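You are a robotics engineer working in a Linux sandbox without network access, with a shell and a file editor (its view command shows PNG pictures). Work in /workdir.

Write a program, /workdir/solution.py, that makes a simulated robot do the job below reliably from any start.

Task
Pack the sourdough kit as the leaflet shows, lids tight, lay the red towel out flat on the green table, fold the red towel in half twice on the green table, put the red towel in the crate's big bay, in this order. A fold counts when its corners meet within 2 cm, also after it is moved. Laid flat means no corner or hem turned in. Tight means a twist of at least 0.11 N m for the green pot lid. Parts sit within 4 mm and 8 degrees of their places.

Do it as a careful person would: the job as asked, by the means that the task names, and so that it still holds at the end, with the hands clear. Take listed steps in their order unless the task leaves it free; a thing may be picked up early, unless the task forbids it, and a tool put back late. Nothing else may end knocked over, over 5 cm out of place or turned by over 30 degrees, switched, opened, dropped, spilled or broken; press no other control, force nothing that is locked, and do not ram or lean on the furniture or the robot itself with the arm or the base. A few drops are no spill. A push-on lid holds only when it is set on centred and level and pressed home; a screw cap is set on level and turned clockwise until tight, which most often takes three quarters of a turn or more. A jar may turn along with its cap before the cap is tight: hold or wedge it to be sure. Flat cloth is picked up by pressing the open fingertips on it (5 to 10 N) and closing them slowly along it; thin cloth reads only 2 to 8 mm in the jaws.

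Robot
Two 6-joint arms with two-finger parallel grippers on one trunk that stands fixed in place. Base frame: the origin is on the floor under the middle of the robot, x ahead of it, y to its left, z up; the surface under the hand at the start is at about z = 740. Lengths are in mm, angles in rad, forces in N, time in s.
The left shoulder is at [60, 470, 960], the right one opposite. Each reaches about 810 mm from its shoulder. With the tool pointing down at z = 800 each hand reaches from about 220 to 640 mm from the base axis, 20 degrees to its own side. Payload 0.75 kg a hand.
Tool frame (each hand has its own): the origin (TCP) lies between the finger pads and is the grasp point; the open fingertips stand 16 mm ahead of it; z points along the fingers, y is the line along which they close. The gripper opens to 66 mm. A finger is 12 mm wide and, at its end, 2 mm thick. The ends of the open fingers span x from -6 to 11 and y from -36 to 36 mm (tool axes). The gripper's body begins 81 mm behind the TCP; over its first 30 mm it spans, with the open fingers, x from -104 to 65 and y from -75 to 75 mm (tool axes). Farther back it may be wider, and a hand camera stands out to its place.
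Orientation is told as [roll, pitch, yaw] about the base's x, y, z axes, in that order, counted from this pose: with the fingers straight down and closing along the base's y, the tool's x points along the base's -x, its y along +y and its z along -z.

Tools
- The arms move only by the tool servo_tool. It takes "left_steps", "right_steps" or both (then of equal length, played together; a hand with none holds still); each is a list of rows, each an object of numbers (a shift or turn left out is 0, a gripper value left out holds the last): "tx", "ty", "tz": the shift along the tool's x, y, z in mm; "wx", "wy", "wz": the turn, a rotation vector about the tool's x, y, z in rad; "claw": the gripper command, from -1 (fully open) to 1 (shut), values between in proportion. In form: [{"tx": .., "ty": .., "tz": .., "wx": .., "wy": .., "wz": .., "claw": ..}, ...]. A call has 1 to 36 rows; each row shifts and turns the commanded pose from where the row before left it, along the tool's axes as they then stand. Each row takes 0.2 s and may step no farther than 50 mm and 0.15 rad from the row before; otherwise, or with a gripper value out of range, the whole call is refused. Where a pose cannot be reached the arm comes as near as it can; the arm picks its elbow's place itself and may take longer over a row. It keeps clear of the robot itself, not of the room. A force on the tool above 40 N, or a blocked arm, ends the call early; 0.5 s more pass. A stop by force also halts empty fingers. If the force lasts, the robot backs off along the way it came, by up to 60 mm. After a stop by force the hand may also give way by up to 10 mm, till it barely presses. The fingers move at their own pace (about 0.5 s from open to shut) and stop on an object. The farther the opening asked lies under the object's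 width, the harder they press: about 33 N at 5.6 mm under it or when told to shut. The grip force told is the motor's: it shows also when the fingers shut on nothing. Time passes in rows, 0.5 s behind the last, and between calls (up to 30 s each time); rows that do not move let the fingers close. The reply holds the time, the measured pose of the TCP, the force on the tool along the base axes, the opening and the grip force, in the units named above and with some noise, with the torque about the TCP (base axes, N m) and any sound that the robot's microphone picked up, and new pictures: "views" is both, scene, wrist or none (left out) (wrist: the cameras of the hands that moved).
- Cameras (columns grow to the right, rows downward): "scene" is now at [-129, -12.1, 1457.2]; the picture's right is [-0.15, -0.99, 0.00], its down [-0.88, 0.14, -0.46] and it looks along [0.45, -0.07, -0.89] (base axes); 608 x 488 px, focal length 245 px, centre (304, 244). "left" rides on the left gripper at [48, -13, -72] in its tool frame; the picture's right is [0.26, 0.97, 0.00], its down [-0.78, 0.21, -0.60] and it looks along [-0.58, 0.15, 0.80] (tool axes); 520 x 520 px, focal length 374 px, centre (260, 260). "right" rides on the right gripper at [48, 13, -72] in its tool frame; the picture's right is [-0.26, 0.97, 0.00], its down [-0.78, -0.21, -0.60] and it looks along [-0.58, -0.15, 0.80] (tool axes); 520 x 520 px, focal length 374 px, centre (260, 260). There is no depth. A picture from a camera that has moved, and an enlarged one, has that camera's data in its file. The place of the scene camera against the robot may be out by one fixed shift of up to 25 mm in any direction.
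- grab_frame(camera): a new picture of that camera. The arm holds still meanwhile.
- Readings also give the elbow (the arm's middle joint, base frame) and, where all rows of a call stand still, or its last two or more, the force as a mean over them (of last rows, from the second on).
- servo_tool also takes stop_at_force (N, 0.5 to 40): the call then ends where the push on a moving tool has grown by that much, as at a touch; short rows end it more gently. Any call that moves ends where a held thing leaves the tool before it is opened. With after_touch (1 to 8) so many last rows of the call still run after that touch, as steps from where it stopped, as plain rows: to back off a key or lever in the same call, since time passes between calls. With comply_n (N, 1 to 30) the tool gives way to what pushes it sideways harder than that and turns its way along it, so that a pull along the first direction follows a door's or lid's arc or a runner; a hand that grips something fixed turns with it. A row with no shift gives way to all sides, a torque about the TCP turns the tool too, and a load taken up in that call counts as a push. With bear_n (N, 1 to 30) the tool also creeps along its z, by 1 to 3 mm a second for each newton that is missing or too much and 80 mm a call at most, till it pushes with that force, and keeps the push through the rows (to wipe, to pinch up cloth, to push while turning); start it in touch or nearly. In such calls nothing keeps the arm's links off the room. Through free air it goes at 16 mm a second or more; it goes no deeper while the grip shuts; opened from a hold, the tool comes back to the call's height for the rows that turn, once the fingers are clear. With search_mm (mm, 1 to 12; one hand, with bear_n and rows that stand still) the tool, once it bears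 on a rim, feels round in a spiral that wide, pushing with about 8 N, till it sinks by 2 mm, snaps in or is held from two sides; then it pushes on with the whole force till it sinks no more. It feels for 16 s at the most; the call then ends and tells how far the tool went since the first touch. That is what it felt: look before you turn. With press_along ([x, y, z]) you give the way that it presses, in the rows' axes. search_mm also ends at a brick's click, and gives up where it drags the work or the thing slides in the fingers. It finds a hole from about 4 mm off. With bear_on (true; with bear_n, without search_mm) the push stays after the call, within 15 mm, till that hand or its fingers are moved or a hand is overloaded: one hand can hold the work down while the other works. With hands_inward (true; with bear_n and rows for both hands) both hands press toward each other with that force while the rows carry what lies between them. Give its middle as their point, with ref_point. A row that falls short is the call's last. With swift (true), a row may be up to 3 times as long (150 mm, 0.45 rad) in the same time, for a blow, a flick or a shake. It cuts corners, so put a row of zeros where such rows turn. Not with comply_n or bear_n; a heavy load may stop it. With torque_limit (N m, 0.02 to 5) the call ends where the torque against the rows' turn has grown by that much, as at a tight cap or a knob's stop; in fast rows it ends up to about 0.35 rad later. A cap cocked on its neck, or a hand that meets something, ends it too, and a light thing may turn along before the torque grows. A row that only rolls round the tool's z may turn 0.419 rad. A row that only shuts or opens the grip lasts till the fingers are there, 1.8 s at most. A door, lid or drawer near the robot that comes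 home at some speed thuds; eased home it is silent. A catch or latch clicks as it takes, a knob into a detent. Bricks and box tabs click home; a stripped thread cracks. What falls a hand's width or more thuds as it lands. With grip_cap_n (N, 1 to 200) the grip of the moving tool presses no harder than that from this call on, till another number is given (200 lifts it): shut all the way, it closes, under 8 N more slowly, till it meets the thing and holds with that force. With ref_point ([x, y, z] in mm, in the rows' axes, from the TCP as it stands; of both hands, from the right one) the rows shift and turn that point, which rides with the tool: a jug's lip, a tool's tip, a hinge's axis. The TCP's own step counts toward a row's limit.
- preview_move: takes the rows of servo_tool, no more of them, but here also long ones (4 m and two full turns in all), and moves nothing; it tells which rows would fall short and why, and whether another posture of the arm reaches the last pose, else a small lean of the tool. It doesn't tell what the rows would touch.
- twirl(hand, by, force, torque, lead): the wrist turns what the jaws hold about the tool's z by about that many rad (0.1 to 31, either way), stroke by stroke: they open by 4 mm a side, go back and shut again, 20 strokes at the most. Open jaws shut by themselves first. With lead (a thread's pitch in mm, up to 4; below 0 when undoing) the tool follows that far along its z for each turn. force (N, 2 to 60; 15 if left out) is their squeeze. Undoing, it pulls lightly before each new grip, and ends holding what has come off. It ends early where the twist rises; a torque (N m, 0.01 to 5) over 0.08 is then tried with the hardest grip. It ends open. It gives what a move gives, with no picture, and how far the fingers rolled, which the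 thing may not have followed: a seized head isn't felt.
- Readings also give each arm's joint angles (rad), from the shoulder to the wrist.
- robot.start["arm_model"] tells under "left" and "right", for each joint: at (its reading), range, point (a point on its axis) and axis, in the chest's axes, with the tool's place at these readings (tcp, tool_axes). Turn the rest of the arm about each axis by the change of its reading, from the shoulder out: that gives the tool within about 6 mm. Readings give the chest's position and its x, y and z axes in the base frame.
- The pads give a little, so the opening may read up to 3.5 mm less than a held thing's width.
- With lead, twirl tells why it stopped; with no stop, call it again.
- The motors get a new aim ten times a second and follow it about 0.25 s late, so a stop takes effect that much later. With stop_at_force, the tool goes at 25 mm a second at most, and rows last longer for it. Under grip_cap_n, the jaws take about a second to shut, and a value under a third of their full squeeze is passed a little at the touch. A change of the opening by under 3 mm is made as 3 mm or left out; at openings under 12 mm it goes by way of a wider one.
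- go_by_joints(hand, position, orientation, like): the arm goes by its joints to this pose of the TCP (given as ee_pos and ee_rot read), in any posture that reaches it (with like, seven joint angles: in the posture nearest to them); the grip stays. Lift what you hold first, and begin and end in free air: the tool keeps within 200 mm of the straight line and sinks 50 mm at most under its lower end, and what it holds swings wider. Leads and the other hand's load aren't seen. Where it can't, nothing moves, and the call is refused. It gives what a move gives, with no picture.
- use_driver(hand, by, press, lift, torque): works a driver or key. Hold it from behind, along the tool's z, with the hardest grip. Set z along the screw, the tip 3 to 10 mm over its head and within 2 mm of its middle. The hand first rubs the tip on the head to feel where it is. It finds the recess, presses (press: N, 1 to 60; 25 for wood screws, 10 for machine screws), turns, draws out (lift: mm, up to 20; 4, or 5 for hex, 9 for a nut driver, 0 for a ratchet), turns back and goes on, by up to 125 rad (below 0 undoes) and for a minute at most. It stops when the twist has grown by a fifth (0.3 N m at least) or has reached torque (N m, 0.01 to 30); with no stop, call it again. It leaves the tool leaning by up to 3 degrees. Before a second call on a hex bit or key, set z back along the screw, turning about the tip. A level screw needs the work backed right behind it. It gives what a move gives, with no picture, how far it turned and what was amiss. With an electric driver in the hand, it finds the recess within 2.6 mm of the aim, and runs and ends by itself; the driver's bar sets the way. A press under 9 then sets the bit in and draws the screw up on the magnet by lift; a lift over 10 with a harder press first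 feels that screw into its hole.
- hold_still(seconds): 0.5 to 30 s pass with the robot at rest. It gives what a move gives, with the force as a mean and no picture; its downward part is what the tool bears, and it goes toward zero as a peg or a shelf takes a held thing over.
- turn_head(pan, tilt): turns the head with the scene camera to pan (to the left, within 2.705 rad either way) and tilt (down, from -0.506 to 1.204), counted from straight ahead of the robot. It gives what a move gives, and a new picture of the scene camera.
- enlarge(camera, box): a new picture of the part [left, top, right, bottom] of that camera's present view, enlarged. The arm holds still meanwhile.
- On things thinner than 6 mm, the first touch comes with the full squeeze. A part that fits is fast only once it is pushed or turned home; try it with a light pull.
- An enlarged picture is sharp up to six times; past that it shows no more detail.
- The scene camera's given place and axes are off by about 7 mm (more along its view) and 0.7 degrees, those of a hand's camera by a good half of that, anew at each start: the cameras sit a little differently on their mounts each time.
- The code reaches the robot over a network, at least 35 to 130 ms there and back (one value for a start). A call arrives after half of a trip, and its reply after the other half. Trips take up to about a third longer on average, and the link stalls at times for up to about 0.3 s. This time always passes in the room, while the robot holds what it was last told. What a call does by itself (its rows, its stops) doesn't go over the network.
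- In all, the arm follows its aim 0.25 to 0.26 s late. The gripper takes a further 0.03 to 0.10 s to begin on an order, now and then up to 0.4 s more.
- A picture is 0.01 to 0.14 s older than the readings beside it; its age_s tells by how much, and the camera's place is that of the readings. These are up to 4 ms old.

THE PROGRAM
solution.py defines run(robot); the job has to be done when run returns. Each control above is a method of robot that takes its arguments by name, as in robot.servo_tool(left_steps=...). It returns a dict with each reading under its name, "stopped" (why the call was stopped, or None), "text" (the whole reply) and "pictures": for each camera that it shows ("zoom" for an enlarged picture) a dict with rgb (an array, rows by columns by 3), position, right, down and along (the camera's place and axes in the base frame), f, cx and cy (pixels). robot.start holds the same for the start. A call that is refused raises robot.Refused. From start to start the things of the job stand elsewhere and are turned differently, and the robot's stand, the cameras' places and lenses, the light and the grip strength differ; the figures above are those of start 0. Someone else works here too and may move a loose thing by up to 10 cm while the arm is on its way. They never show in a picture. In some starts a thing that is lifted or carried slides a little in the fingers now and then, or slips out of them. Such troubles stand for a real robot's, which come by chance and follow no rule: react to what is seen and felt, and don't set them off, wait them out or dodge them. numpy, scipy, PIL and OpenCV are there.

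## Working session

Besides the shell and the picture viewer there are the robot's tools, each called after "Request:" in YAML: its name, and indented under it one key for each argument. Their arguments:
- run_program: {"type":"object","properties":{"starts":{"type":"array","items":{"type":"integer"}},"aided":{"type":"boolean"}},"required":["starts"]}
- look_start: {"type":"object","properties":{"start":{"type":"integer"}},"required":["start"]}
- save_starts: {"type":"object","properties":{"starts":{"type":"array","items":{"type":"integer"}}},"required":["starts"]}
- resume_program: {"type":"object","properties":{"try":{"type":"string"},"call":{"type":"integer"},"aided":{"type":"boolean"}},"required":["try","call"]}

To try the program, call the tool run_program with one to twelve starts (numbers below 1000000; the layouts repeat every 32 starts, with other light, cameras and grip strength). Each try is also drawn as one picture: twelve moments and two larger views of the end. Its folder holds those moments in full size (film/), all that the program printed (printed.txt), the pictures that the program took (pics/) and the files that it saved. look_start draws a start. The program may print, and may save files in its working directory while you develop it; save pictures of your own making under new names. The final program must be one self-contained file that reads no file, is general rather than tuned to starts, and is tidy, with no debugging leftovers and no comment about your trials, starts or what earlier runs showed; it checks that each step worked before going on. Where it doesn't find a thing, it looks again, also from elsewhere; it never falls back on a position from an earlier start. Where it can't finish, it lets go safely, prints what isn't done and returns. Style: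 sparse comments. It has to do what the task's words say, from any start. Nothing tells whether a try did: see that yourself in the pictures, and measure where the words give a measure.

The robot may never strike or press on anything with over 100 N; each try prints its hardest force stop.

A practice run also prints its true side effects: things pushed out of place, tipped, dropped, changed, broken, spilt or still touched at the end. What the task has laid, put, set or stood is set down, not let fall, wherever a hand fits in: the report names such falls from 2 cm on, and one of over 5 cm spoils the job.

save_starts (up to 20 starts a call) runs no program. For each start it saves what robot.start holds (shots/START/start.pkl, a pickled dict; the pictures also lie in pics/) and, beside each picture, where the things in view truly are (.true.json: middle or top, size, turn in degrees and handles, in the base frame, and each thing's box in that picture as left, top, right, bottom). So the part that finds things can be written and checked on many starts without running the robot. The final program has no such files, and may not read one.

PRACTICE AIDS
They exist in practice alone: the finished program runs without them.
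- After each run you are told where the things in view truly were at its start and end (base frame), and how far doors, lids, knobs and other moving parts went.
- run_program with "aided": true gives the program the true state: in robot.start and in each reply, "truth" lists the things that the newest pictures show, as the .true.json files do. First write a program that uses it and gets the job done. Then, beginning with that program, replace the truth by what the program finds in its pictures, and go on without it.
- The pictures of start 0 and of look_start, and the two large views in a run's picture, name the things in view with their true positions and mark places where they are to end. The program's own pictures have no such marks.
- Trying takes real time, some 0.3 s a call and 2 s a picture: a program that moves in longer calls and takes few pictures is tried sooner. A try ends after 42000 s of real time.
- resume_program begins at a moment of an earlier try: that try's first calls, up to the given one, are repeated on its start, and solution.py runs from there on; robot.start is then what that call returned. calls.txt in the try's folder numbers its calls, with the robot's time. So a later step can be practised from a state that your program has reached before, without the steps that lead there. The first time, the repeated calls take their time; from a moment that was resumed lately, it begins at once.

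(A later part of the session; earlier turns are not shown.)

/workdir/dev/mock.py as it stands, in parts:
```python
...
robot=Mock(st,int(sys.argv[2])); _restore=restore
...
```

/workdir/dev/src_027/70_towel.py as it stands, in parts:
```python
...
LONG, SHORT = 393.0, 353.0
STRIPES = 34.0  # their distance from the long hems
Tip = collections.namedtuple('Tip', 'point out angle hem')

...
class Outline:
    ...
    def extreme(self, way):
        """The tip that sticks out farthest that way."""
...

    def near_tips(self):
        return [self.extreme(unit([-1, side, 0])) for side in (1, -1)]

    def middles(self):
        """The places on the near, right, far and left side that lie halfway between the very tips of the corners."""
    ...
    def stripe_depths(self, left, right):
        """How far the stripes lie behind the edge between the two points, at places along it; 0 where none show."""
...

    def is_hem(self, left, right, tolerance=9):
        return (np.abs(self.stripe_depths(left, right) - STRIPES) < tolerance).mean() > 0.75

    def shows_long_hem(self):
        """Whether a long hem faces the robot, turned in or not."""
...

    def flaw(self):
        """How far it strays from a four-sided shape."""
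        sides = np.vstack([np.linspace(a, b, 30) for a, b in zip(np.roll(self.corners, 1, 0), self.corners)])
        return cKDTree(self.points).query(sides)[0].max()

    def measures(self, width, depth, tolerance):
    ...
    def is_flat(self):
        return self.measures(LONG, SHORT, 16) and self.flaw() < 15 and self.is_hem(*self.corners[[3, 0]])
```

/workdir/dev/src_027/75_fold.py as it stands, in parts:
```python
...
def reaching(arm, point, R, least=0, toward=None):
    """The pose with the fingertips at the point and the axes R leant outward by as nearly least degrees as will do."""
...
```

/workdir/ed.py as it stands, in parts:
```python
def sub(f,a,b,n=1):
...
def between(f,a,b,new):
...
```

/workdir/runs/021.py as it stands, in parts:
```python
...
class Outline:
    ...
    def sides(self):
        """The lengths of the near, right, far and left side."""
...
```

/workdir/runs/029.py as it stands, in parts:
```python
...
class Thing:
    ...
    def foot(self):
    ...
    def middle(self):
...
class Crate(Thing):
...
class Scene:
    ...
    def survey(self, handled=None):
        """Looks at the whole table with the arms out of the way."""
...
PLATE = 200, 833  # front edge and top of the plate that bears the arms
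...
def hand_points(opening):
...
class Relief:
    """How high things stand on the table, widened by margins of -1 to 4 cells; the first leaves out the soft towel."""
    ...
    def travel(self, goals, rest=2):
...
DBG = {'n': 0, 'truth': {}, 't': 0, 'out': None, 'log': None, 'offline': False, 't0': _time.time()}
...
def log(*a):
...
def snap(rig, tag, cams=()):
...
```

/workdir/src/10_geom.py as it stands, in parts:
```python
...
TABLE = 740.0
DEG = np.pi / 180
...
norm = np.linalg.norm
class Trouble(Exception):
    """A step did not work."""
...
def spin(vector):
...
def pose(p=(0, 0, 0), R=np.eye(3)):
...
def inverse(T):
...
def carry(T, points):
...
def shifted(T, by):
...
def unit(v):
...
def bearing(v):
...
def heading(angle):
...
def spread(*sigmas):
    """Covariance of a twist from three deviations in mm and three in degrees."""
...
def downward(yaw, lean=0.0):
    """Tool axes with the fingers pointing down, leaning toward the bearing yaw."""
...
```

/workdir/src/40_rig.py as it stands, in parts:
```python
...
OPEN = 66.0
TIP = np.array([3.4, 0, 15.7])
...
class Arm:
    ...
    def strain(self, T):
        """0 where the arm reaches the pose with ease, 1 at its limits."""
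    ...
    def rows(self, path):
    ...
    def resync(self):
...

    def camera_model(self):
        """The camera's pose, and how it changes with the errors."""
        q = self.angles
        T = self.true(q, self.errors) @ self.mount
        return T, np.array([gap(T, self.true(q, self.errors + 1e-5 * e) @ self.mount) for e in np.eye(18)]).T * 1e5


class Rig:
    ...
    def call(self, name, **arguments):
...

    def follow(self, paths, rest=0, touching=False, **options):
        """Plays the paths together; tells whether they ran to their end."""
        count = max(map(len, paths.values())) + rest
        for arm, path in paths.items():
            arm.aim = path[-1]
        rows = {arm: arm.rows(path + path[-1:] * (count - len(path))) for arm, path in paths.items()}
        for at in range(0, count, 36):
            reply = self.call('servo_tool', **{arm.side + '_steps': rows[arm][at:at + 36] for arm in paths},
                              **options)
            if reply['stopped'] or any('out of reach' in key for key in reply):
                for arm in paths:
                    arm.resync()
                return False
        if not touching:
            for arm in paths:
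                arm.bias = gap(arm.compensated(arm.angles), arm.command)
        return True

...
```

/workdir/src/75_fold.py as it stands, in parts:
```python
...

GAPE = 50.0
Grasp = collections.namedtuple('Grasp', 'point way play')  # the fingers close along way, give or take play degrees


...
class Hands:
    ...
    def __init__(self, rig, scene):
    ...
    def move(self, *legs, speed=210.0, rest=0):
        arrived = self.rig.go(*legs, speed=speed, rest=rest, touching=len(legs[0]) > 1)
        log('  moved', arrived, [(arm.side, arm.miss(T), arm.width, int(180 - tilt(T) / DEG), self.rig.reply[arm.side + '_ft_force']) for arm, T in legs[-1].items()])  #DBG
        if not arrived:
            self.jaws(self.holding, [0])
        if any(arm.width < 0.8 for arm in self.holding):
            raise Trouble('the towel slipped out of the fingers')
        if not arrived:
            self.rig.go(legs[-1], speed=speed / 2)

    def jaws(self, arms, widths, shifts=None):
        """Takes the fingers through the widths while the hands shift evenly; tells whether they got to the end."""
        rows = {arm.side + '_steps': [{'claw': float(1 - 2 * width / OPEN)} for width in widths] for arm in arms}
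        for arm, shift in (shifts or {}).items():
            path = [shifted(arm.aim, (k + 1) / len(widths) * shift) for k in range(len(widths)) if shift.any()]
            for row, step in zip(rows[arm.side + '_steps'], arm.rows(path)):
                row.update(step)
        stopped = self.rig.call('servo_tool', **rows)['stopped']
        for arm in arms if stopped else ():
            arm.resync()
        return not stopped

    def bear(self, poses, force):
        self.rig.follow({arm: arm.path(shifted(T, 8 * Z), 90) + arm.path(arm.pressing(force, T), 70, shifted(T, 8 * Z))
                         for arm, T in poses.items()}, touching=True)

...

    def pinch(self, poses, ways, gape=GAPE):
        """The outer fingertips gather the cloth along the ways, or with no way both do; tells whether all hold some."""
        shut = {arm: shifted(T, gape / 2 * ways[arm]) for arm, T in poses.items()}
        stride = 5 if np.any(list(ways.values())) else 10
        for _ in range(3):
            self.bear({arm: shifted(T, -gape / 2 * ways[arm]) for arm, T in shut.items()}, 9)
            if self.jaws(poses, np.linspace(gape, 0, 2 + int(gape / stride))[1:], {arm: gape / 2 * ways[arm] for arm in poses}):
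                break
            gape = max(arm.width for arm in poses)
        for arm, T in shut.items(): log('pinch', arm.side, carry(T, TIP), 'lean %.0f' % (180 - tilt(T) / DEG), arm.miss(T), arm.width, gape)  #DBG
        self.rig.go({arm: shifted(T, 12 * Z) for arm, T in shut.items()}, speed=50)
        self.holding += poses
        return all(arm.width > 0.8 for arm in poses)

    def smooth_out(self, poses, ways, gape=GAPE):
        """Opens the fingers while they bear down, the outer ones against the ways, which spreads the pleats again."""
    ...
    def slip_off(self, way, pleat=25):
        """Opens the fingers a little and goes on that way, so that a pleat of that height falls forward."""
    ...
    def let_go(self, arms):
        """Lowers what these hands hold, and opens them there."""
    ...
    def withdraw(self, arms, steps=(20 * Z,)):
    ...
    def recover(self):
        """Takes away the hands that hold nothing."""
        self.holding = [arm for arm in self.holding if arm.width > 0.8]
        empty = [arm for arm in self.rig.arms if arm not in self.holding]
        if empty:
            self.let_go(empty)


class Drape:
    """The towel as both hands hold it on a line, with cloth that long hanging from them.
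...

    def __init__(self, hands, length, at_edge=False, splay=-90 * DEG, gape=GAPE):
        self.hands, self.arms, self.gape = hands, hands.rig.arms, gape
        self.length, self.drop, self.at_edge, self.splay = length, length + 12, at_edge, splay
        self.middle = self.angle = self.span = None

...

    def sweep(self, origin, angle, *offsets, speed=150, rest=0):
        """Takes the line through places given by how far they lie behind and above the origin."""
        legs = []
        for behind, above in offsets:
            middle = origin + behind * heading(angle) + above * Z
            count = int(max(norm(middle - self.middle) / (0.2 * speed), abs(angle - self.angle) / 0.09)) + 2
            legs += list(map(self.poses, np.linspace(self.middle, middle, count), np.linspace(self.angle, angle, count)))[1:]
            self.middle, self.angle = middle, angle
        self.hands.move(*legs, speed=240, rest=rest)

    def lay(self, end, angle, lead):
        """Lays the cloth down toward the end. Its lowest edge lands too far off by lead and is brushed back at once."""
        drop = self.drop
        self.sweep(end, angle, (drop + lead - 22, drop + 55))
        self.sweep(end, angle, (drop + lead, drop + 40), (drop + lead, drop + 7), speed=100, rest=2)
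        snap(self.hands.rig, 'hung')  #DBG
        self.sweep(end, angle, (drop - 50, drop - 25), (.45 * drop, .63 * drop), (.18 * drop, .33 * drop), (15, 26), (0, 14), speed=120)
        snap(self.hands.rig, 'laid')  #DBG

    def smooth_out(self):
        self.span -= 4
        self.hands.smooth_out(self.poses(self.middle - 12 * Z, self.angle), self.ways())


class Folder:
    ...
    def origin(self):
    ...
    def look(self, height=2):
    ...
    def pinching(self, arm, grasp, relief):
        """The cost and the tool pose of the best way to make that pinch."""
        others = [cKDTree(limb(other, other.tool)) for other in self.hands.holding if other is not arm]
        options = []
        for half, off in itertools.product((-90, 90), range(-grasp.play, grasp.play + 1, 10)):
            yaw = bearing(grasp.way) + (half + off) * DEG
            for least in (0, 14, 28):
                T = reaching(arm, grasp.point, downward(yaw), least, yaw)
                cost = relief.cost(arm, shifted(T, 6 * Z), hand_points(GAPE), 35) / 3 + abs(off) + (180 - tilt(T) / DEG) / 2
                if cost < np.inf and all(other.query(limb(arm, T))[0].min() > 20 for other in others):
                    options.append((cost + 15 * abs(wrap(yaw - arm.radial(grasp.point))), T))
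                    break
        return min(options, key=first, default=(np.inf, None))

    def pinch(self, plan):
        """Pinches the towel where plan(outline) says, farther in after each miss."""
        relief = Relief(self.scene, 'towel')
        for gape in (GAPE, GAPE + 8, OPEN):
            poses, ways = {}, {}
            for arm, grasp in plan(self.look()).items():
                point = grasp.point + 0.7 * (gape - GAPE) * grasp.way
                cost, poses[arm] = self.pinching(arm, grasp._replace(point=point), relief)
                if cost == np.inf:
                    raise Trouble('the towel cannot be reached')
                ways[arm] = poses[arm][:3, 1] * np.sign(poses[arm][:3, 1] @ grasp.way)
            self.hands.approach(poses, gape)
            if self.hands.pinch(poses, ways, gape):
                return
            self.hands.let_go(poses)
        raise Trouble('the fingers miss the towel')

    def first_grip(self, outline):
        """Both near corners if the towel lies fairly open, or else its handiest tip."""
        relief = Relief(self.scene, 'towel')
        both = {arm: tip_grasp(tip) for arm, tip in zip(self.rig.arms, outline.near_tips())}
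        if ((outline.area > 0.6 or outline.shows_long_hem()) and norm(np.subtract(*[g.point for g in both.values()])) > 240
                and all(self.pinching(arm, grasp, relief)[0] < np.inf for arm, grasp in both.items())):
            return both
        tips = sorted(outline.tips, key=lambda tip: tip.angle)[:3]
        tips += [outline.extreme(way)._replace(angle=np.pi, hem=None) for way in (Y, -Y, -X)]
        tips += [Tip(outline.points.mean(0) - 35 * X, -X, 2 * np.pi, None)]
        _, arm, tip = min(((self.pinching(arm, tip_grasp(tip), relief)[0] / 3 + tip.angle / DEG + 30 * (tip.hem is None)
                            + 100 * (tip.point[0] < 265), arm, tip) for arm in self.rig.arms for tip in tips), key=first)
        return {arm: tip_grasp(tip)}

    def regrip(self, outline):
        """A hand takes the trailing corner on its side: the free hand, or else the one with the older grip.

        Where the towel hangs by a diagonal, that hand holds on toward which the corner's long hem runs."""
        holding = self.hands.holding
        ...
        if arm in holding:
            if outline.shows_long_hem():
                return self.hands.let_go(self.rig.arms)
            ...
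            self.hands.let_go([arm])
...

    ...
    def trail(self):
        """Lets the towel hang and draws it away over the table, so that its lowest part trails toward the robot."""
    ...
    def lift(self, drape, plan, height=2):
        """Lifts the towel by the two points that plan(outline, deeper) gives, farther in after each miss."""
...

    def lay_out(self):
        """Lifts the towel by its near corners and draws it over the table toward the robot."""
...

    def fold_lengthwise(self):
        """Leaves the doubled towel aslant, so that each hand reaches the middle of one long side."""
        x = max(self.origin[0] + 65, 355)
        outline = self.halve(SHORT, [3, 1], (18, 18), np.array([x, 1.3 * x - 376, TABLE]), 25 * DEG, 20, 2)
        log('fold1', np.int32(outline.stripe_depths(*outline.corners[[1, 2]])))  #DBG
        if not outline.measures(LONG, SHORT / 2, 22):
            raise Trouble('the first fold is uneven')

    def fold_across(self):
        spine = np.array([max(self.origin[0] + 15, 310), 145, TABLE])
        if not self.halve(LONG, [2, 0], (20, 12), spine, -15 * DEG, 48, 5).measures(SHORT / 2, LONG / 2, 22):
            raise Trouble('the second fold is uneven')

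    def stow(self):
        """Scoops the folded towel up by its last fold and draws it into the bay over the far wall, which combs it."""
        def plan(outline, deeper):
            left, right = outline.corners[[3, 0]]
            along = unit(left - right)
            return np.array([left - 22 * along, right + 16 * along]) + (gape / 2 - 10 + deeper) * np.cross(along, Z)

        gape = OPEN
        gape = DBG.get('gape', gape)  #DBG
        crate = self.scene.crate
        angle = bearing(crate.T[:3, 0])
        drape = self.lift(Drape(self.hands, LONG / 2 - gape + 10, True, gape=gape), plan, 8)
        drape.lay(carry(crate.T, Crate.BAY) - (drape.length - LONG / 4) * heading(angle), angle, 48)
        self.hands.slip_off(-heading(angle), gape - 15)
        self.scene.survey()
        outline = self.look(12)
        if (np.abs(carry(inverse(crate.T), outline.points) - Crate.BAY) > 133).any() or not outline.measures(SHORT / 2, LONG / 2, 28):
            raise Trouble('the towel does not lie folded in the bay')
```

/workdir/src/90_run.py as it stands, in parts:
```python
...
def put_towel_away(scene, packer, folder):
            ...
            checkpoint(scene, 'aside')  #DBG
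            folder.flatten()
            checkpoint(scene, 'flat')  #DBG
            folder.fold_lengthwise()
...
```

```bash
cd /workdir; cp -r src dev/src_028; cat > /tmp/e1.py <<'E'
from ed import *
f='src/40_rig.py'
sub(f,'''    def follow(self, paths, rest=0, touching=False, **options):
        """Plays the paths together; tells whether they ran to their end."""
''','''    def play(self, rows, **options):
        """Plays the arms' rows together; tells whether they ran to their end."""
        reply = self.call('servo_tool', **{arm.side + '_steps': rows[arm] for arm in rows}, **options)
        if reply['stopped'] or any('out of reach' in key for key in reply):
            for arm in rows:
                arm.resync()
            return False
        return True

    def follow(self, paths, rest=0, touching=False, **options):
''')
between(f,'''        for at in range(0, count, 36):
            reply =''','''        if not touching:''','''        if not all(self.play({arm: rows[arm][at:at + 36] for arm in paths}, **options) for at in range(0, count, 36)):
            return False
''')
sub(f,'''    def camera_model(self):''','''    def correct_roll(self, angle):
        """The fingers are rolled by that much more about the tool's x than was thought; the camera is not."""
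        self.errors[15] += angle
        self.mount = pose(R=spin(-angle * X)) @ self.mount

    def camera_model(self):''')

f='src/70_towel.py'
sub(f,"Tip = coll","NEAR, FAR = 1, -1\nTip = coll")
sub(f,'''    def near_tips(self):
        return [self.extreme(unit([-1, side, 0])) for side in (1, -1)]
''','''    def ends(self, edge):
        """The left and the right tip of the near or the far edge."""
        return [self.extreme(unit([-edge, side, 0])) for side in (1, -1)]
''')
between(f,"    def is_hem(","    def flaw(",'''    def hem(self, edge):
        """The length of that edge, and the depths of the stripes behind it."""
        left, right = (tip.point for tip in self.ends(edge)[::edge])
        return norm(left - right), self.stripe_depths(left, right)

    def lies_open(self):
        """Whether it is spread with a long hem toward the robot, turned in or not."""
        length, depths = self.hem(NEAR)
        return self.area > 0.55 and length > 0.7 * LONG and (depths > 0).mean() > 0.7

    def is_whole(self, edge):
        """Whether that edge is a long hem with both its corners."""
        length, depths = self.hem(edge)
        return (abs(length - LONG) < 18 and (np.abs(depths - STRIPES) < 9).mean() > 0.75
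                and all(tip.angle < 120 * DEG for tip in self.ends(edge)))

''')
sub(f,"and self.is_hem(*self.corners[[3, 0]])","and self.is_whole(NEAR) and self.is_whole(FAR)")

f='src/75_fold.py'
between(f,"        rows = {arm.side + '_steps': [{'claw'","    def bear(",'''        rows = {arm: [{'claw': float(1 - 2 * width / OPEN)} for width in widths] for arm in arms}
        for arm, shift in (shifts or {}).items():
            path = [shifted(arm.aim, (k + 1) / len(widths) * shift) for k in range(len(widths)) if shift.any()]
            for row, step in zip(rows[arm], arm.rows(path)):
                row.update(step)
        return self.rig.play(rows)

''')
sub(f,'''    def pinch(self, poses, ways, gape=GAPE):
        """The outer fingertips gather the cloth along the ways, or with no way both do; tells whether all hold some."""
''','''    def level(self):
        """Touches the table with each fingertip, to learn at which roll both bear alike."""
        relief, poses, heights = Relief(self.scene), {}, []
        for arm in self.rig.arms:
            spots = [pose([x, arm.sign * y, TABLE], downward(-arm.sign * 60 * DEG)) @ pose(-TIP)
                     for x in range(350, 540, 30) for y in range(120, 440, 30) if abs(arm.sign * y - self.scene.table.foot[1]) < 540]
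            poses[arm] = min(spots, key=lambda T: relief.cost(arm, shifted(T, Z), hand_points(OPEN)))
        self.jaws(poses, [OPEN])
        relief.travel({arm: shifted(T, 20 * Z) for arm, T in poses.items()}, 0)
        for side in (1, -1):
            tip = TIP + side * (OPEN / 2 + 2) * Y
            self.bear({arm: T @ pose(tip, spin(side * 3 * DEG * X)) @ pose(-tip) for arm, T in poses.items()}, 9)
            heights.append([carry(arm.tool, tip)[2] for arm in poses])
        for arm, roll in zip(poses, np.subtract(*heights) / (OPEN + 4)):
            log('level', arm.side, '%.2f' % (roll / DEG), heights, arm.tip)  #DBG
            arm.correct_roll(roll * (abs(roll) < 1.5 * DEG))
        self.withdraw(poses, [130 * Z])

    def pinch(self, poses, ways, gape=GAPE):
        """The outer fingertips gather the cloth along the ways, or with no way both do; returns how thick it felt."""
''')
sub(f,'''            gape = max(arm.width for arm in poses)
''','''            gape = max(arm.width for arm in poses)
        else:
            self.jaws(poses, [0])
        widths = np.array([arm.width for arm in poses])
''')
sub(f,"        return all(arm.width > 0.8 for arm in poses)","        return widths")
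sub(f,"        stride = 5 if np.any(list(ways.values())) else 10\n","")
sub(f,"2 + int(gape / stride)","2 + int(gape / 5)")
sub(f,"if any(arm.width < 0.8 for","if any(arm.width < ONE_LAYER for")
sub(f,"if arm.width > 0.8]","if arm.width > ONE_LAYER]")
sub(f,"GAPE = 50.0\n","GAPE = 50.0\nONE_LAYER, TWO_LAYERS = 0.8, 4.0  # the least widths of fresh pinches\n")
between(f,"    def __init__(self, hands, length, at_edge","    def sweep(",'''    def __init__(self, hands, length, edge=0, splay=-90 * DEG, roll=0.0, thickness=ONE_LAYER):
        self.hands, self.arms, self.thickness = hands, hands.rig.arms, thickness
        self.length, self.drop, self.edge, self.splay, self.roll = length, length + 12, edge, splay, roll
        self.middle = self.angle = self.span = None

    def poses(self, middle, angle, wider=0):
        """Close together the hands lean apart, the far-reaching one more. At the far edge they lean off the leaflet."""
        crowded, aside = np.interp(self.span, (170, 290), (1, 0)), np.clip(middle[1] / 20, -9, 9)
        along, poses = heading(angle + np.pi / 2), {}
        for arm in self.arms:
            yaw = angle + arm.sign * self.splay
            R = spin(-self.roll * along) @ downward(yaw, max(crowded * (26 - arm.sign * aside), 22 * (self.edge == FAR)) * DEG)
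            poses[arm] = reaching(arm, middle + arm.sign * (self.span / 2 + wider) * along, R,
                                  toward=yaw if self.edge == FAR else None)
        return poses

    def ways(self):
        return {arm: self.edge * heading(self.angle - self.edge * arm.sign * (np.pi / 2 - abs(self.splay))) for arm in self.arms}

    def approach(self, left, right):
        self.middle, self.span = np.r_[(left + right)[:2] / 2, TABLE + 2], max(norm(left - right), 130)
        self.angle = bearing(np.cross(left - right, Z))
        self.hands.approach(self.poses(self.middle + 30 * Z, self.angle, 30 * (self.span < 250)), GAPE)

    def pick_up(self):
        poses, ways = self.poses(self.middle, self.angle), self.ways()
        self.hands.move({arm: shifted(T, 35 * Z) for arm, T in poses.items()}, speed=120)
        held = (self.hands.pinch(poses, ways) > self.thickness).all()
        left, right = (carry(poses[arm], TIP) + GAPE / 2 * ways[arm] for arm in self.arms)
        self.middle, self.span = (left + right) / 2 + 12 * Z, norm(left - right)
        if held:
            self.span *= 1.022
            self.sweep(self.middle, self.angle, *[(0.3 * z * self.edge, z) for z in (70, self.drop + 40)])
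        else:
            self.smooth_out()
        return held

''')
between(f,"    def lay(self, end","    def smooth_out(self):\n        self.span -= 4",'''    def comb(self):
        """Draws the hanging cloth over the edge of the plate, so that all its hems curl away from the robot."""
        drop, back = self.drop, 10 * np.sqrt(self.drop - 25)
        snap(self.hands.rig, 'lifted')  #DBG
        self.sweep(np.array([PLATE[0], 0, PLATE[1]]), 0, (50, drop - 55), (-back, drop - 50), (20 - back, drop + 15), (90, drop + 15))

    def lay(self, end, angle, lead, edge=NEAR):
        """Lays the cloth down toward the end, where that edge is to be. It lands too far off by lead and is drawn up."""
        drop = self.drop
        landing = np.array([(drop + lead - 22, drop + 55), (drop + lead, drop + 40), (drop + lead, drop + 7), (drop - 50, drop - 25),
                            (.45 * drop, .63 * drop), (.18 * drop, .33 * drop), (15, 26), (0, 14)]) * (edge, 1)
        self.sweep(end, angle, landing[0])
        self.sweep(end, angle, *landing[1:3], speed=100, rest=2)
        snap(self.hands.rig, 'hung')  #DBG
        self.sweep(end, angle, *landing[3:], speed=120)
        snap(self.hands.rig, 'laid')  #DBG

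''')
sub(f,'''                if cost < np.inf and all(other''','''                cramped = any(arm.strain(shifted(T, side * OPEN / 2 * T[:3, 1] - 12 * Z)) > 0.95 for side in (1, -1))
                if cost < np.inf and not cramped and all(other''')
sub(f,"            if self.hands.pinch(poses, ways, gape):","            if self.hands.pinch(poses, ways, gape).min() > ONE_LAYER:")
between(f,'''        """Both near corners if''',"        tips = sorted(outline.tips",'''        """The handiest tip."""
        relief = Relief(self.scene, 'towel')
''')
sub(f,"if outline.shows_long_hem():","if outline.lies_open():")
between(f,"    def lay_out(self):","    def fold_lengthwise(",'''    def spread(self, outline, held, edge):
        """Lifts the towel by the corners of one edge and lays it out so that they form that or the other edge."""
        def plan(outline, deeper):
            left, right = (tip.point for tip in outline.ends(held))
            along = (26 + deeper) * unit(left - right)
            return np.array([left - along, right + along]) + held * np.cross(along, Z)

        depth = SHORT if held == edge else np.clip(outline.sides[1::2].max(), SHORT - 50, SHORT)
        drape = self.lift(Drape(self.hands, depth - 44, held, held * 45 * DEG), plan)
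        if edge == NEAR:
            drape.comb()
        drape.lay(self.origin + (44 if edge == NEAR else depth - 44) * X, 0, 5, edge)
        drape.smooth_out()

    def iron(self, outline, corners, height=2):
        """Strokes flat a corner for each hand: the inner fingertip pins the cloth, the outer one skims over it."""
        relief, poses, ways = Relief(self.scene, 'towel'), {}, {}
        for arm, corner in zip(self.rig.arms, outline.corners[corners]):
            way = unit(outline.corners.mean(0) - corner)
            inside = np.clip(norm(outline.points - corner, axis=1).min() + 44, 56, 90)
            cost, T = self.pinching(arm, Grasp(corner + (inside - 35) * way, way, 30), relief)
            if cost < np.inf:
                ways[arm] = way = unit(T[:3, 1] * (T[:3, 1] @ way))
                poses[arm] = pose(corner + inside * way, spin(3 * DEG * np.cross(Z, way)) @ T[:3, :3]) @ pose(-TIP)
        if poses:
            self.hands.approach(poses, 0)
            self.hands.smooth_out(poses, ways, 62)
        return self.look(height)

    def neaten(self, outline):
        """Lays the open towel out toward and away from the robot in turn; tells whether it got flat.

        A corner that ironing does not bring out is tucked under, so the towel is then turned over."""
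        corners, turned = {NEAR: [3, 0], FAR: [2, 1]}, 0
        for landed in (NEAR, FAR) * 4:
            if not outline.is_whole(landed) or outline.measures(LONG, SHORT, 22):
                outline = self.iron(outline, corners[landed])
            if outline.is_whole(landed) and outline.measures(LONG, SHORT, 22):
                outline = self.iron(outline, corners[-landed])
            turned = 0 if outline.is_whole(landed) else turned + 1
            log('NEATEN', landed, outline.is_whole(landed), outline.is_whole(-landed), outline.is_flat())  #DBG
            if outline.is_flat() or turned > 2 or outline.area < 0.55:
                break
            self.spread(outline, -landed if turned else landed, landed)
            outline = self.look()
        return outline.is_flat()

    def flatten(self):
        for _ in self.rounds:
            try:
                outline = self.look()
                if self.hands.holding:
                    self.regrip(outline)
                elif outline.lies_open() and self.neaten(outline):
                    return
                else:
                    self.pinch(self.first_grip)
            except Trouble as trouble:
                log('TROUBLE', trouble)  #DBG
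                self.hands.recover()
                if not self.hands.holding:
                    self.scene.survey()
            while self.hands.holding:
                try:
                    self.trail()
                    break
                except Trouble as trouble:
                    log('TROUBLE', trouble)  #DBG
                    self.hands.let_go(sorted(self.hands.holding, key=lambda arm: arm.width)[:1])
        raise Trouble('the towel does not lie flat')

    def halve(self, drape, sides, margins, spine, angle):
        """Lifts the towel by the middles of two sides, so that both halves hang, and lays them down together."""
        def plan(outline, deeper):
            left, right = outline.middles()[sides]
            along = unit(left - right)
            return np.array([left - (margins[0] + deeper) * along, right + margins[1] * along]) + 2.5 * np.cross(along, Z)

        self.lift(drape, plan, 3).comb()
        drape.lay(spine + GAPE / 2 * heading(angle), angle, 5)
        self.hands.slip_off(-heading(angle))
        return self.look(4)

''')
s=open(f).read(); s=s[:s.index("    def fold_lengthwise(")]+'''    def fold_lengthwise(self):
        """Leaves the doubled towel aslant, so that each hand reaches the middle of one long side."""
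        x = max(self.origin[0] + 65, 355)
        outline = self.halve(Drape(self.hands, (SHORT - GAPE) / 2), [3, 1], (18, 18), np.array([x, 1.3 * x - 376, TABLE]), 25 * DEG)
        outline = self.iron(outline, [2, 1], 4)
        log('fold1', np.int32(outline.stripe_depths(*outline.corners[[1, 2]])))  #DBG
        if not outline.measures(LONG, SHORT / 2, 22):
            raise Trouble('the first fold is uneven')

    def fold_across(self):
        drape = Drape(self.hands, (LONG - GAPE) / 2, thickness=(TWO_LAYERS, ONE_LAYER))
        outline = self.halve(drape, [2, 0], (26, 12), np.array([max(self.origin[0] + 15, 310), 145, TABLE]), -15 * DEG)
        if not self.iron(outline, [2], 8).measures(SHORT / 2, LONG / 2, 22):
            raise Trouble('the second fold is uneven')

    def stow(self):
        """Takes the folded towel by the pleat of its last fold and draws it into the bay over the far wall."""
        def plan(outline, deeper):
            left, right = outline.corners[[3, 0]]
            along = unit(left - right)
            return np.array([left - 26 * along, right + 16 * along]) + deeper * np.cross(along, Z)

        crate = self.scene.crate
        angle = bearing(crate.T[:3, 0])
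        drape = self.lift(Drape(self.hands, (LONG - GAPE) / 2 - 4, NEAR, roll=5 * DEG), plan, 10)
        drape.lay(carry(crate.T, Crate.BAY) - (drape.length - LONG / 4) * heading(angle), angle, 30)
        self.hands.slip_off(-heading(angle))
        self.scene.survey()
        outline = self.iron(self.look(10), [2], 12)
        if (np.abs(carry(inverse(crate.T), outline.points) - Crate.BAY) > 133).any() or not outline.measures(SHORT / 2, LONG / 2, 28):
            raise Trouble('the towel does not lie folded in the bay')
'''
open(f,'w').write(s)
sub('src/90_run.py',"            folder.flatten()\n","            folder.hands.level()\n            folder.flatten()\n")
E
python3 - < /tmp/e1.py; cat ed.py; cat dev/mock.py; grep -n "def downward" -A4 src/10_geom.py
```

```text
def sub(f,a,b,n=1):
    p='/workdir/'+f; s=open(p).read(); assert s.count(a)==n,(f,s.count(a),a[:70]); open(p,'w').write(s.replace(a,b))
def between(f,a,b,new):
    p='/workdir/'+f; s=open(p).read(); assert s.count(a)==1,(f,s.count(a),a); i=s.index(a); j=s.index(b,i+1) if b else len(s); open(p,'w').write(s[:i]+new+s[j:])
# crude towel mock: catches Python errors and reach problems.  usage: mock.py ckfile [seed]
exec(open('/workdir/dev/lib.py').read())
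import base64,zlib
class Mock:
    class Refused(Exception): pass
    def __init__(s,st,seed):
        s.cmd={a['side']:a['command'].copy() for a in st['arms']}; s.w={'left':66.,'right':66.}; s.pin={}; s.q={}; s.t=0; s.rig=None
        n,m=13,15; s.U=np.stack(np.meshgrid(np.linspace(0,SHORT,n),np.linspace(0,LONG,m),indexing='ij'),-1).reshape(-1,2); I=np.arange(n*m).reshape(n,m)
        s.Q=np.stack([I[:-1,:-1],I[1:,:-1],I[1:,1:],I[:-1,1:]],-1).reshape(-1,4); s.E=[]
        for p in (0,1): s.E+=[(I[p:-1:2].ravel(),I[p+1::2].ravel(),1),(I[:,p:-1:2].ravel(),I[:,p+1::2].ravel(),1),(I[p:-1:2,:-1].ravel(),I[p+1::2,1:].ravel(),.5),(I[p:-1:2,1:].ravel(),I[p+1::2,:-1].ravel(),.5)]
        r=np.random.default_rng(seed); P=s.U-s.U.mean(0)
        for k in range(3*(seed>0)):
            h=heading(r.uniform(0,7))[:2]; d=(P-P.mean(0))@h-r.uniform(10,50); P=P-2*np.maximum(d,0)[:,None]*h
        s.P=np.c_[P-P.mean(0)+(450,40),np.full(len(P),741.)]; s.start=s.reply()
    def tip(s,h):
        a=getattr(s.rig,h); return carry(a.true(backward(a.shoulder,s.read[h]),a.errors),TIP)
    def reply(s):
        s.read={}
        for h,T in s.cmd.items():
            sh=np.array([60,470 if h=='left' else -470,960.]); q=backward(sh,T); w=weight_moments(q); q=q+2.9*w/1000; fr=np.array([4,3.6+1.15*abs(w[1]),7,2.2,1.8,5])/1000; s.q[h]=np.clip(s.q.get(h,q),q-fr,q+fr); s.read[h]=forward(sh,s.q[h])[0]
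            if norm(wrist(T)-sh)>612: print('  OUT OF REACH',h,T[:3,3],norm(wrist(T)-sh))
            if s.rig: s.read[h]=shifted(s.read[h],max(742-s.tip(h)[2],0)*Z)
        if len(s.pin)==2:
            d=s.tip('left')-s.tip('right'); e=max(norm(d)-norm(s.U[s.pin['left']]-s.U[s.pin['right']]),0)/2*unit(d)
            s.read={'left':shifted(s.read['left'],-e),'right':shifted(s.read['right'],e)}
        r={'stopped':None,'time_s':s.t,'pictures':{}}
        for h,T in s.read.items(): r.update({h+'_ee_pos':T[:3,3],h+'_ee_rot':Rotation.from_matrix(T[:3,:3]@downward(0).T).as_euler('xyz'),h+'_grip_width':s.w[h],h+'_ft_force':[0,0,0],h+'_ft_torque':[0,0,0]})
        return r
    def close(s):
        A=[getattr(s.rig,h) for h in s.cmd]; T=[a.true(backward(a.shoulder,s.read[a.side]),a.errors) for a in A]
        s.near=min(s.near,cKDTree(limb(A[0],T[0])).query(limb(A[1],T[1]))[0].min()); s.hard=np.maximum(s.hard,[a.strain(t) for a,t in zip(A,T)])
    def hold_still(s,seconds): return s.reply()
    def servo_tool(s,left_steps=(),right_steps=(),**k):
        assert 0<max(len(left_steps),len(right_steps))<=36 and (not left_steps or not right_steps or len(left_steps)==len(right_steps))
        s.near,s.hard=999,0
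        for rows in itertools.zip_longest(left_steps,right_steps,fillvalue={}):
            old={h:s.tip(h) for h in s.cmd}; s.t+=.2
            for h,row in zip(('left','right'),rows):
                s.cmd[h]=s.cmd[h]@nudged(pose(),np.array([row.get(x,0) for x in ROW_KEYS],float))
                if 'claw' in row:
                    assert abs(row['claw'])<=1; s.w[h]=(1-row['claw'])*33
                    if s.w[h]>8: s.pin.pop(h,None)
                    elif s.w[h]<1:
                        d=norm(s.P-old[h],axis=1)
                        if d.min()<24: s.pin[h]=d.argmin(); s.w[h]=2.5
            s.reply(); s.close(); new={h:s.tip(h) for h in s.cmd}
            for f in np.linspace(0,1,13)[1:] if s.pin else ():
                P0=s.P.copy(); s.P[:,2]-=4
                for _ in range(4):
                    for a,b,k in s.E:
                        d=s.P[b]-s.P[a]; l=norm(d,axis=1)[:,None]+1e-6; c=d*(1-norm(s.U[b]-s.U[a],axis=1)[:,None]/l)*k/2; s.P[a]+=c; s.P[b]-=c
                    low=s.P[:,2]<741.5; s.P[low]+=.3*(P0[low]-s.P[low])*(1,1,0)
                    for h,i in s.pin.items():
                        p=old[h]+f*(new[h]-old[h]); d=s.P-p; s.P=p+d*np.minimum(norm(s.U-s.U[i],axis=1)/(norm(d,axis=1)+1e-6),1)[:,None]
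                    s.P[:,2]=np.maximum(s.P[:,2],741)
        s.t+=.6
        if s.near<40 or max(s.hard)>.75: print('   near %.0f strain'%s.near,s.hard)
        return s.reply()
    def enlarge(s,camera,box):
        H=s.rig.head; k=H.size[0]/(box[2]-box[0]); c=(H.centre+.5-box[:2])*k; I=np.zeros((488,608,3),np.uint8); I[:]=80,105,89
        d=(s.P-H.eye)@H.T[:3,:3]; u=d[:,:2]/d[:,2:]*H.f*k+c-.5
        for q in s.Q: cv2.fillConvexPoly(I,cv2.convexHull(np.int32(u[q]*8)),(150,55,45),8,3)
        return {'pictures':{'zoom':{'rgb':I,'f':H.f*k,'cx':c[0],'cy':c[1]}}}
st=pickle.load(open(sys.argv[1],'rb')); st['more']['name']='mock'; STATE=base64.b64encode(zlib.compress(pickle.dumps({0:st})))
exec(open(sys.argv[3]).read()); snap=checkpoint=lambda *a,**k:None
def show_outline(v,o): print("  look %.2f %.0f"%(o.area,o.flaw()),o.sides,np.int32(o.corners[:,:2]).tolist())
Outline.stripe_depths=lambda s,a,b:np.full(14,34.)
robot=Mock(st,int(sys.argv[2])); _restore=restore
def restore(robot):
    r=_restore(robot); robot.rig=r[0]; return r
run(robot); print('time',robot.t)
93:def downward(yaw, lean=0.0):
94-    """Tool axes with the fingers pointing down, leaning toward the bearing yaw."""
95-    return spin(yaw * Z) @ spin((np.pi - lean) * Y)
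```

```bash
cd /workdir && ls && wc -l src/*.py && cat src/70_towel.py
```

```text
both.sh
build.py
camerr.py
ck.py
dev
ed.py
lay.py
mont.py
pick.py
pick2.py
pics
runs
seg.sh
shots
solution.py
src
start0
strip.py
sv
v
    95 src/10_geom.py
   396 src/20_view.py
    40 src/30_kin.py
   273 src/40_rig.py
   319 src/50_scene.py
    88 src/55_plan.py
   505 src/60_kit.py
   115 src/70_towel.py
   448 src/75_fold.py
    50 src/90_run.py
  2329 total
# ---------------------------------------------------------------- seeing the towel

LONG, SHORT = 393.0, 353.0
STRIPES = 34.0  # their distance from the long hems
NEAR, FAR = 1, -1
Tip = collections.namedtuple('Tip', 'point out angle hem')


def quadrangle(points):
    """The near right, far right, far left and near left corner, from a line fitted to each side."""
    box = np.c_[cv2.boxPoints(cv2.minAreaRect(np.float32(points[:, :2]))), points[:4, 2]]
    box = box[np.argsort([bearing(corner - box.mean(0)) for corner in box])]
    lines = []
    for a, b in zip(np.roll(box, 1, 0), box):
        along, inward = unit(b - a), np.cross(Z, unit(b - a))
        s, depth = (points - a) @ along, (points - a) @ inward
        near = (np.abs(s / norm(b - a) - 0.5) < 0.38) & (depth < 0.4 * depth.max())
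        slope, offset = stats.siegelslopes(depth[near], s[near]) if near.sum() > 20 else (0, 0)
        normal = inward - slope * along
        lines.append(np.r_[normal[:2], -offset - normal @ a])
    meets = np.cross(lines, np.roll(lines, -1, 0))
    return np.c_[meets[:, :2] / meets[:, 2:], box[:, 2]]


class Outline:
    """The towel's outline in a scene picture, cast on the plane at z, and its pointed places."""

    def __init__(self, view, z=TABLE + 2):
        self.red = red = morph(view.tint('red') > 0.5, cv2.MORPH_OPEN, 1)
        pale = (view.tint('table') < 0.3) & (view.rgb[..., 1] > 0.9 * np.median(view.rgb[..., 1]))
        self.view, self.stripes = view, np.float32(pale & ~red & morph(red, cv2.MORPH_CLOSE, 14))
        patches = blobs(morph(red | (self.stripes > 0), cv2.MORPH_CLOSE, 4), 3000)
        if not patches:
            raise Trouble('the towel is not in view')
        pixels = max(cv2.findContours(np.uint8(patches[0]), cv2.RETR_EXTERNAL, cv2.CHAIN_APPROX_NONE)[0], key=len)
        points = ndimage.gaussian_filter1d(view.onto(pixels[:, 0], z), 1.5, axis=0, mode='wrap')
        run = np.r_[0, np.cumsum(norm(np.diff(points, axis=0), axis=1))]
        self.points = np.stack([np.interp(np.arange(0, run[-1], 2.0), run, column) for column in points.T], 1)
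        self.area = cv2.contourArea(np.float32(self.points[:, :2])) / (LONG * SHORT)
        self.corners = quadrangle(self.points)
        self.sides = norm(self.corners - np.roll(self.corners, 1, 0), axis=1)  # near, right, far, left
        before, after = (unit(np.roll(self.points, 18 * way, 0) - np.roll(self.points, 3 * way, 0)) for way in (1, -1))
        angles = np.arctan2(np.cross(after, before)[:, 2], (before * after).sum(1)) % (2 * np.pi)
        bulge = self.points - ndimage.gaussian_filter1d(self.points, 8, axis=0, mode='wrap')
        height = norm(bulge, axis=1) * (angles < 140 * DEG)
        peaks = (height > 2) & (height == ndimage.maximum_filter1d(height, 25, mode='wrap'))
        self.tips = [self.tip(k, -unit(before[k] + after[k]), angles[k]) for k in np.flatnonzero(peaks)]
        show_outline(view, self)  #DBG

    def tip(self, k, out, angle):
        """The stripes run beside the long hem, so they end in the other edge of a true corner."""
        inside = np.roll(self.points, -k, 0) - 9 * out
        before, after = (sample(self.stripes, self.view.project(inside[way * np.arange(4, 23)])).mean() for way in (-1, 1))
        is_corner = abs(before - after) > 0.15 and 60 * DEG < angle < 125 * DEG
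        hem = spin(np.sign(before - after) * 135 * DEG * Z) @ out if is_corner else None
        return Tip(self.points[k] + 1.5 * out, out, angle, hem)

    def extreme(self, way):
        """The tip that sticks out farthest that way."""
        point = self.points[(self.points @ way).argmax()]
        close = self.points[norm(self.points - point, axis=1) < 45]
        return min([tip for tip in self.tips if norm(tip.point - point) < 25]
                   + [Tip(point, unit(point - close.mean(0)), np.pi, None)], key=lambda tip: tip.angle)

    def trailing(self, arm):
        return self.extreme(unit([-1, 0.45 * arm.sign, 0]))

    def ends(self, edge):
        """The left and the right tip of the near or the far edge."""
        return [self.extreme(unit([-edge, side, 0])) for side in (1, -1)]

    def middles(self):
        """The places on the near, right, far and left side that lie halfway between the very tips of the corners."""
        before, after = (unit(self.corners - np.roll(self.corners, way, 0)) for way in (1, -1))
        tips = np.array([self.points[far > far.max() - 3].mean(0) for far in unit(before + after) @ self.points.T])
        halfway = (tips + np.roll(tips, 1, 0)) / 2
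        edge = self.points[cKDTree(self.points).query(halfway, 21)[1]].mean(1)
        return edge + ((halfway - edge) * before).sum(1, keepdims=True) * before

    def has_moved(self, view):
        return (morph(view.tint('red') > 0.5, cv2.MORPH_OPEN, 2) & ~morph(self.red, cv2.MORPH_DILATE, 6)).sum() > 800

    def stripe_depths(self, left, right):
        """How far the stripes lie behind the edge between the two points, at places along it; 0 where none show."""
        edge = self.points[cKDTree(self.points).query(np.linspace(left, right, 16)[1:-1])[1]]
        depths = np.arange(0, 80, 2.0)
        marks = sample(self.stripes, self.view.project(edge[:, None] + depths[:, None] * np.cross(unit(left - right), Z)))
        return (marks.sum(1) > 3) * (marks @ depths) / (marks.sum(1) + 1e-6)

    def hem(self, edge):
        """The length of that edge, and the depths of the stripes behind it."""
        left, right = (tip.point for tip in self.ends(edge)[::edge])
        return norm(left - right), self.stripe_depths(left, right)

    def lies_open(self):
        """Whether it is spread with a long hem toward the robot, turned in or not."""
        length, depths = self.hem(NEAR)
        return self.area > 0.55 and length > 0.7 * LONG and (depths > 0).mean() > 0.7

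    def is_whole(self, edge):
        """Whether that edge is a long hem with both its corners."""
        length, depths = self.hem(edge)
        return (abs(length - LONG) < 18 and (np.abs(depths - STRIPES) < 9).mean() > 0.75
                and all(tip.angle < 120 * DEG for tip in self.ends(edge)))

    def flaw(self):
        """How far it strays from a four-sided shape."""
        sides = np.vstack([np.linspace(a, b, 30) for a, b in zip(np.roll(self.corners, 1, 0), self.corners)])
        return cKDTree(self.points).query(sides)[0].max()

    def measures(self, width, depth, tolerance):
        return np.abs(self.sides - (width, depth, width, depth)).max() < tolerance

    def is_flat(self):
        return self.measures(LONG, SHORT, 16) and self.flaw() < 15 and self.is_whole(NEAR) and self.is_whole(FAR)
```

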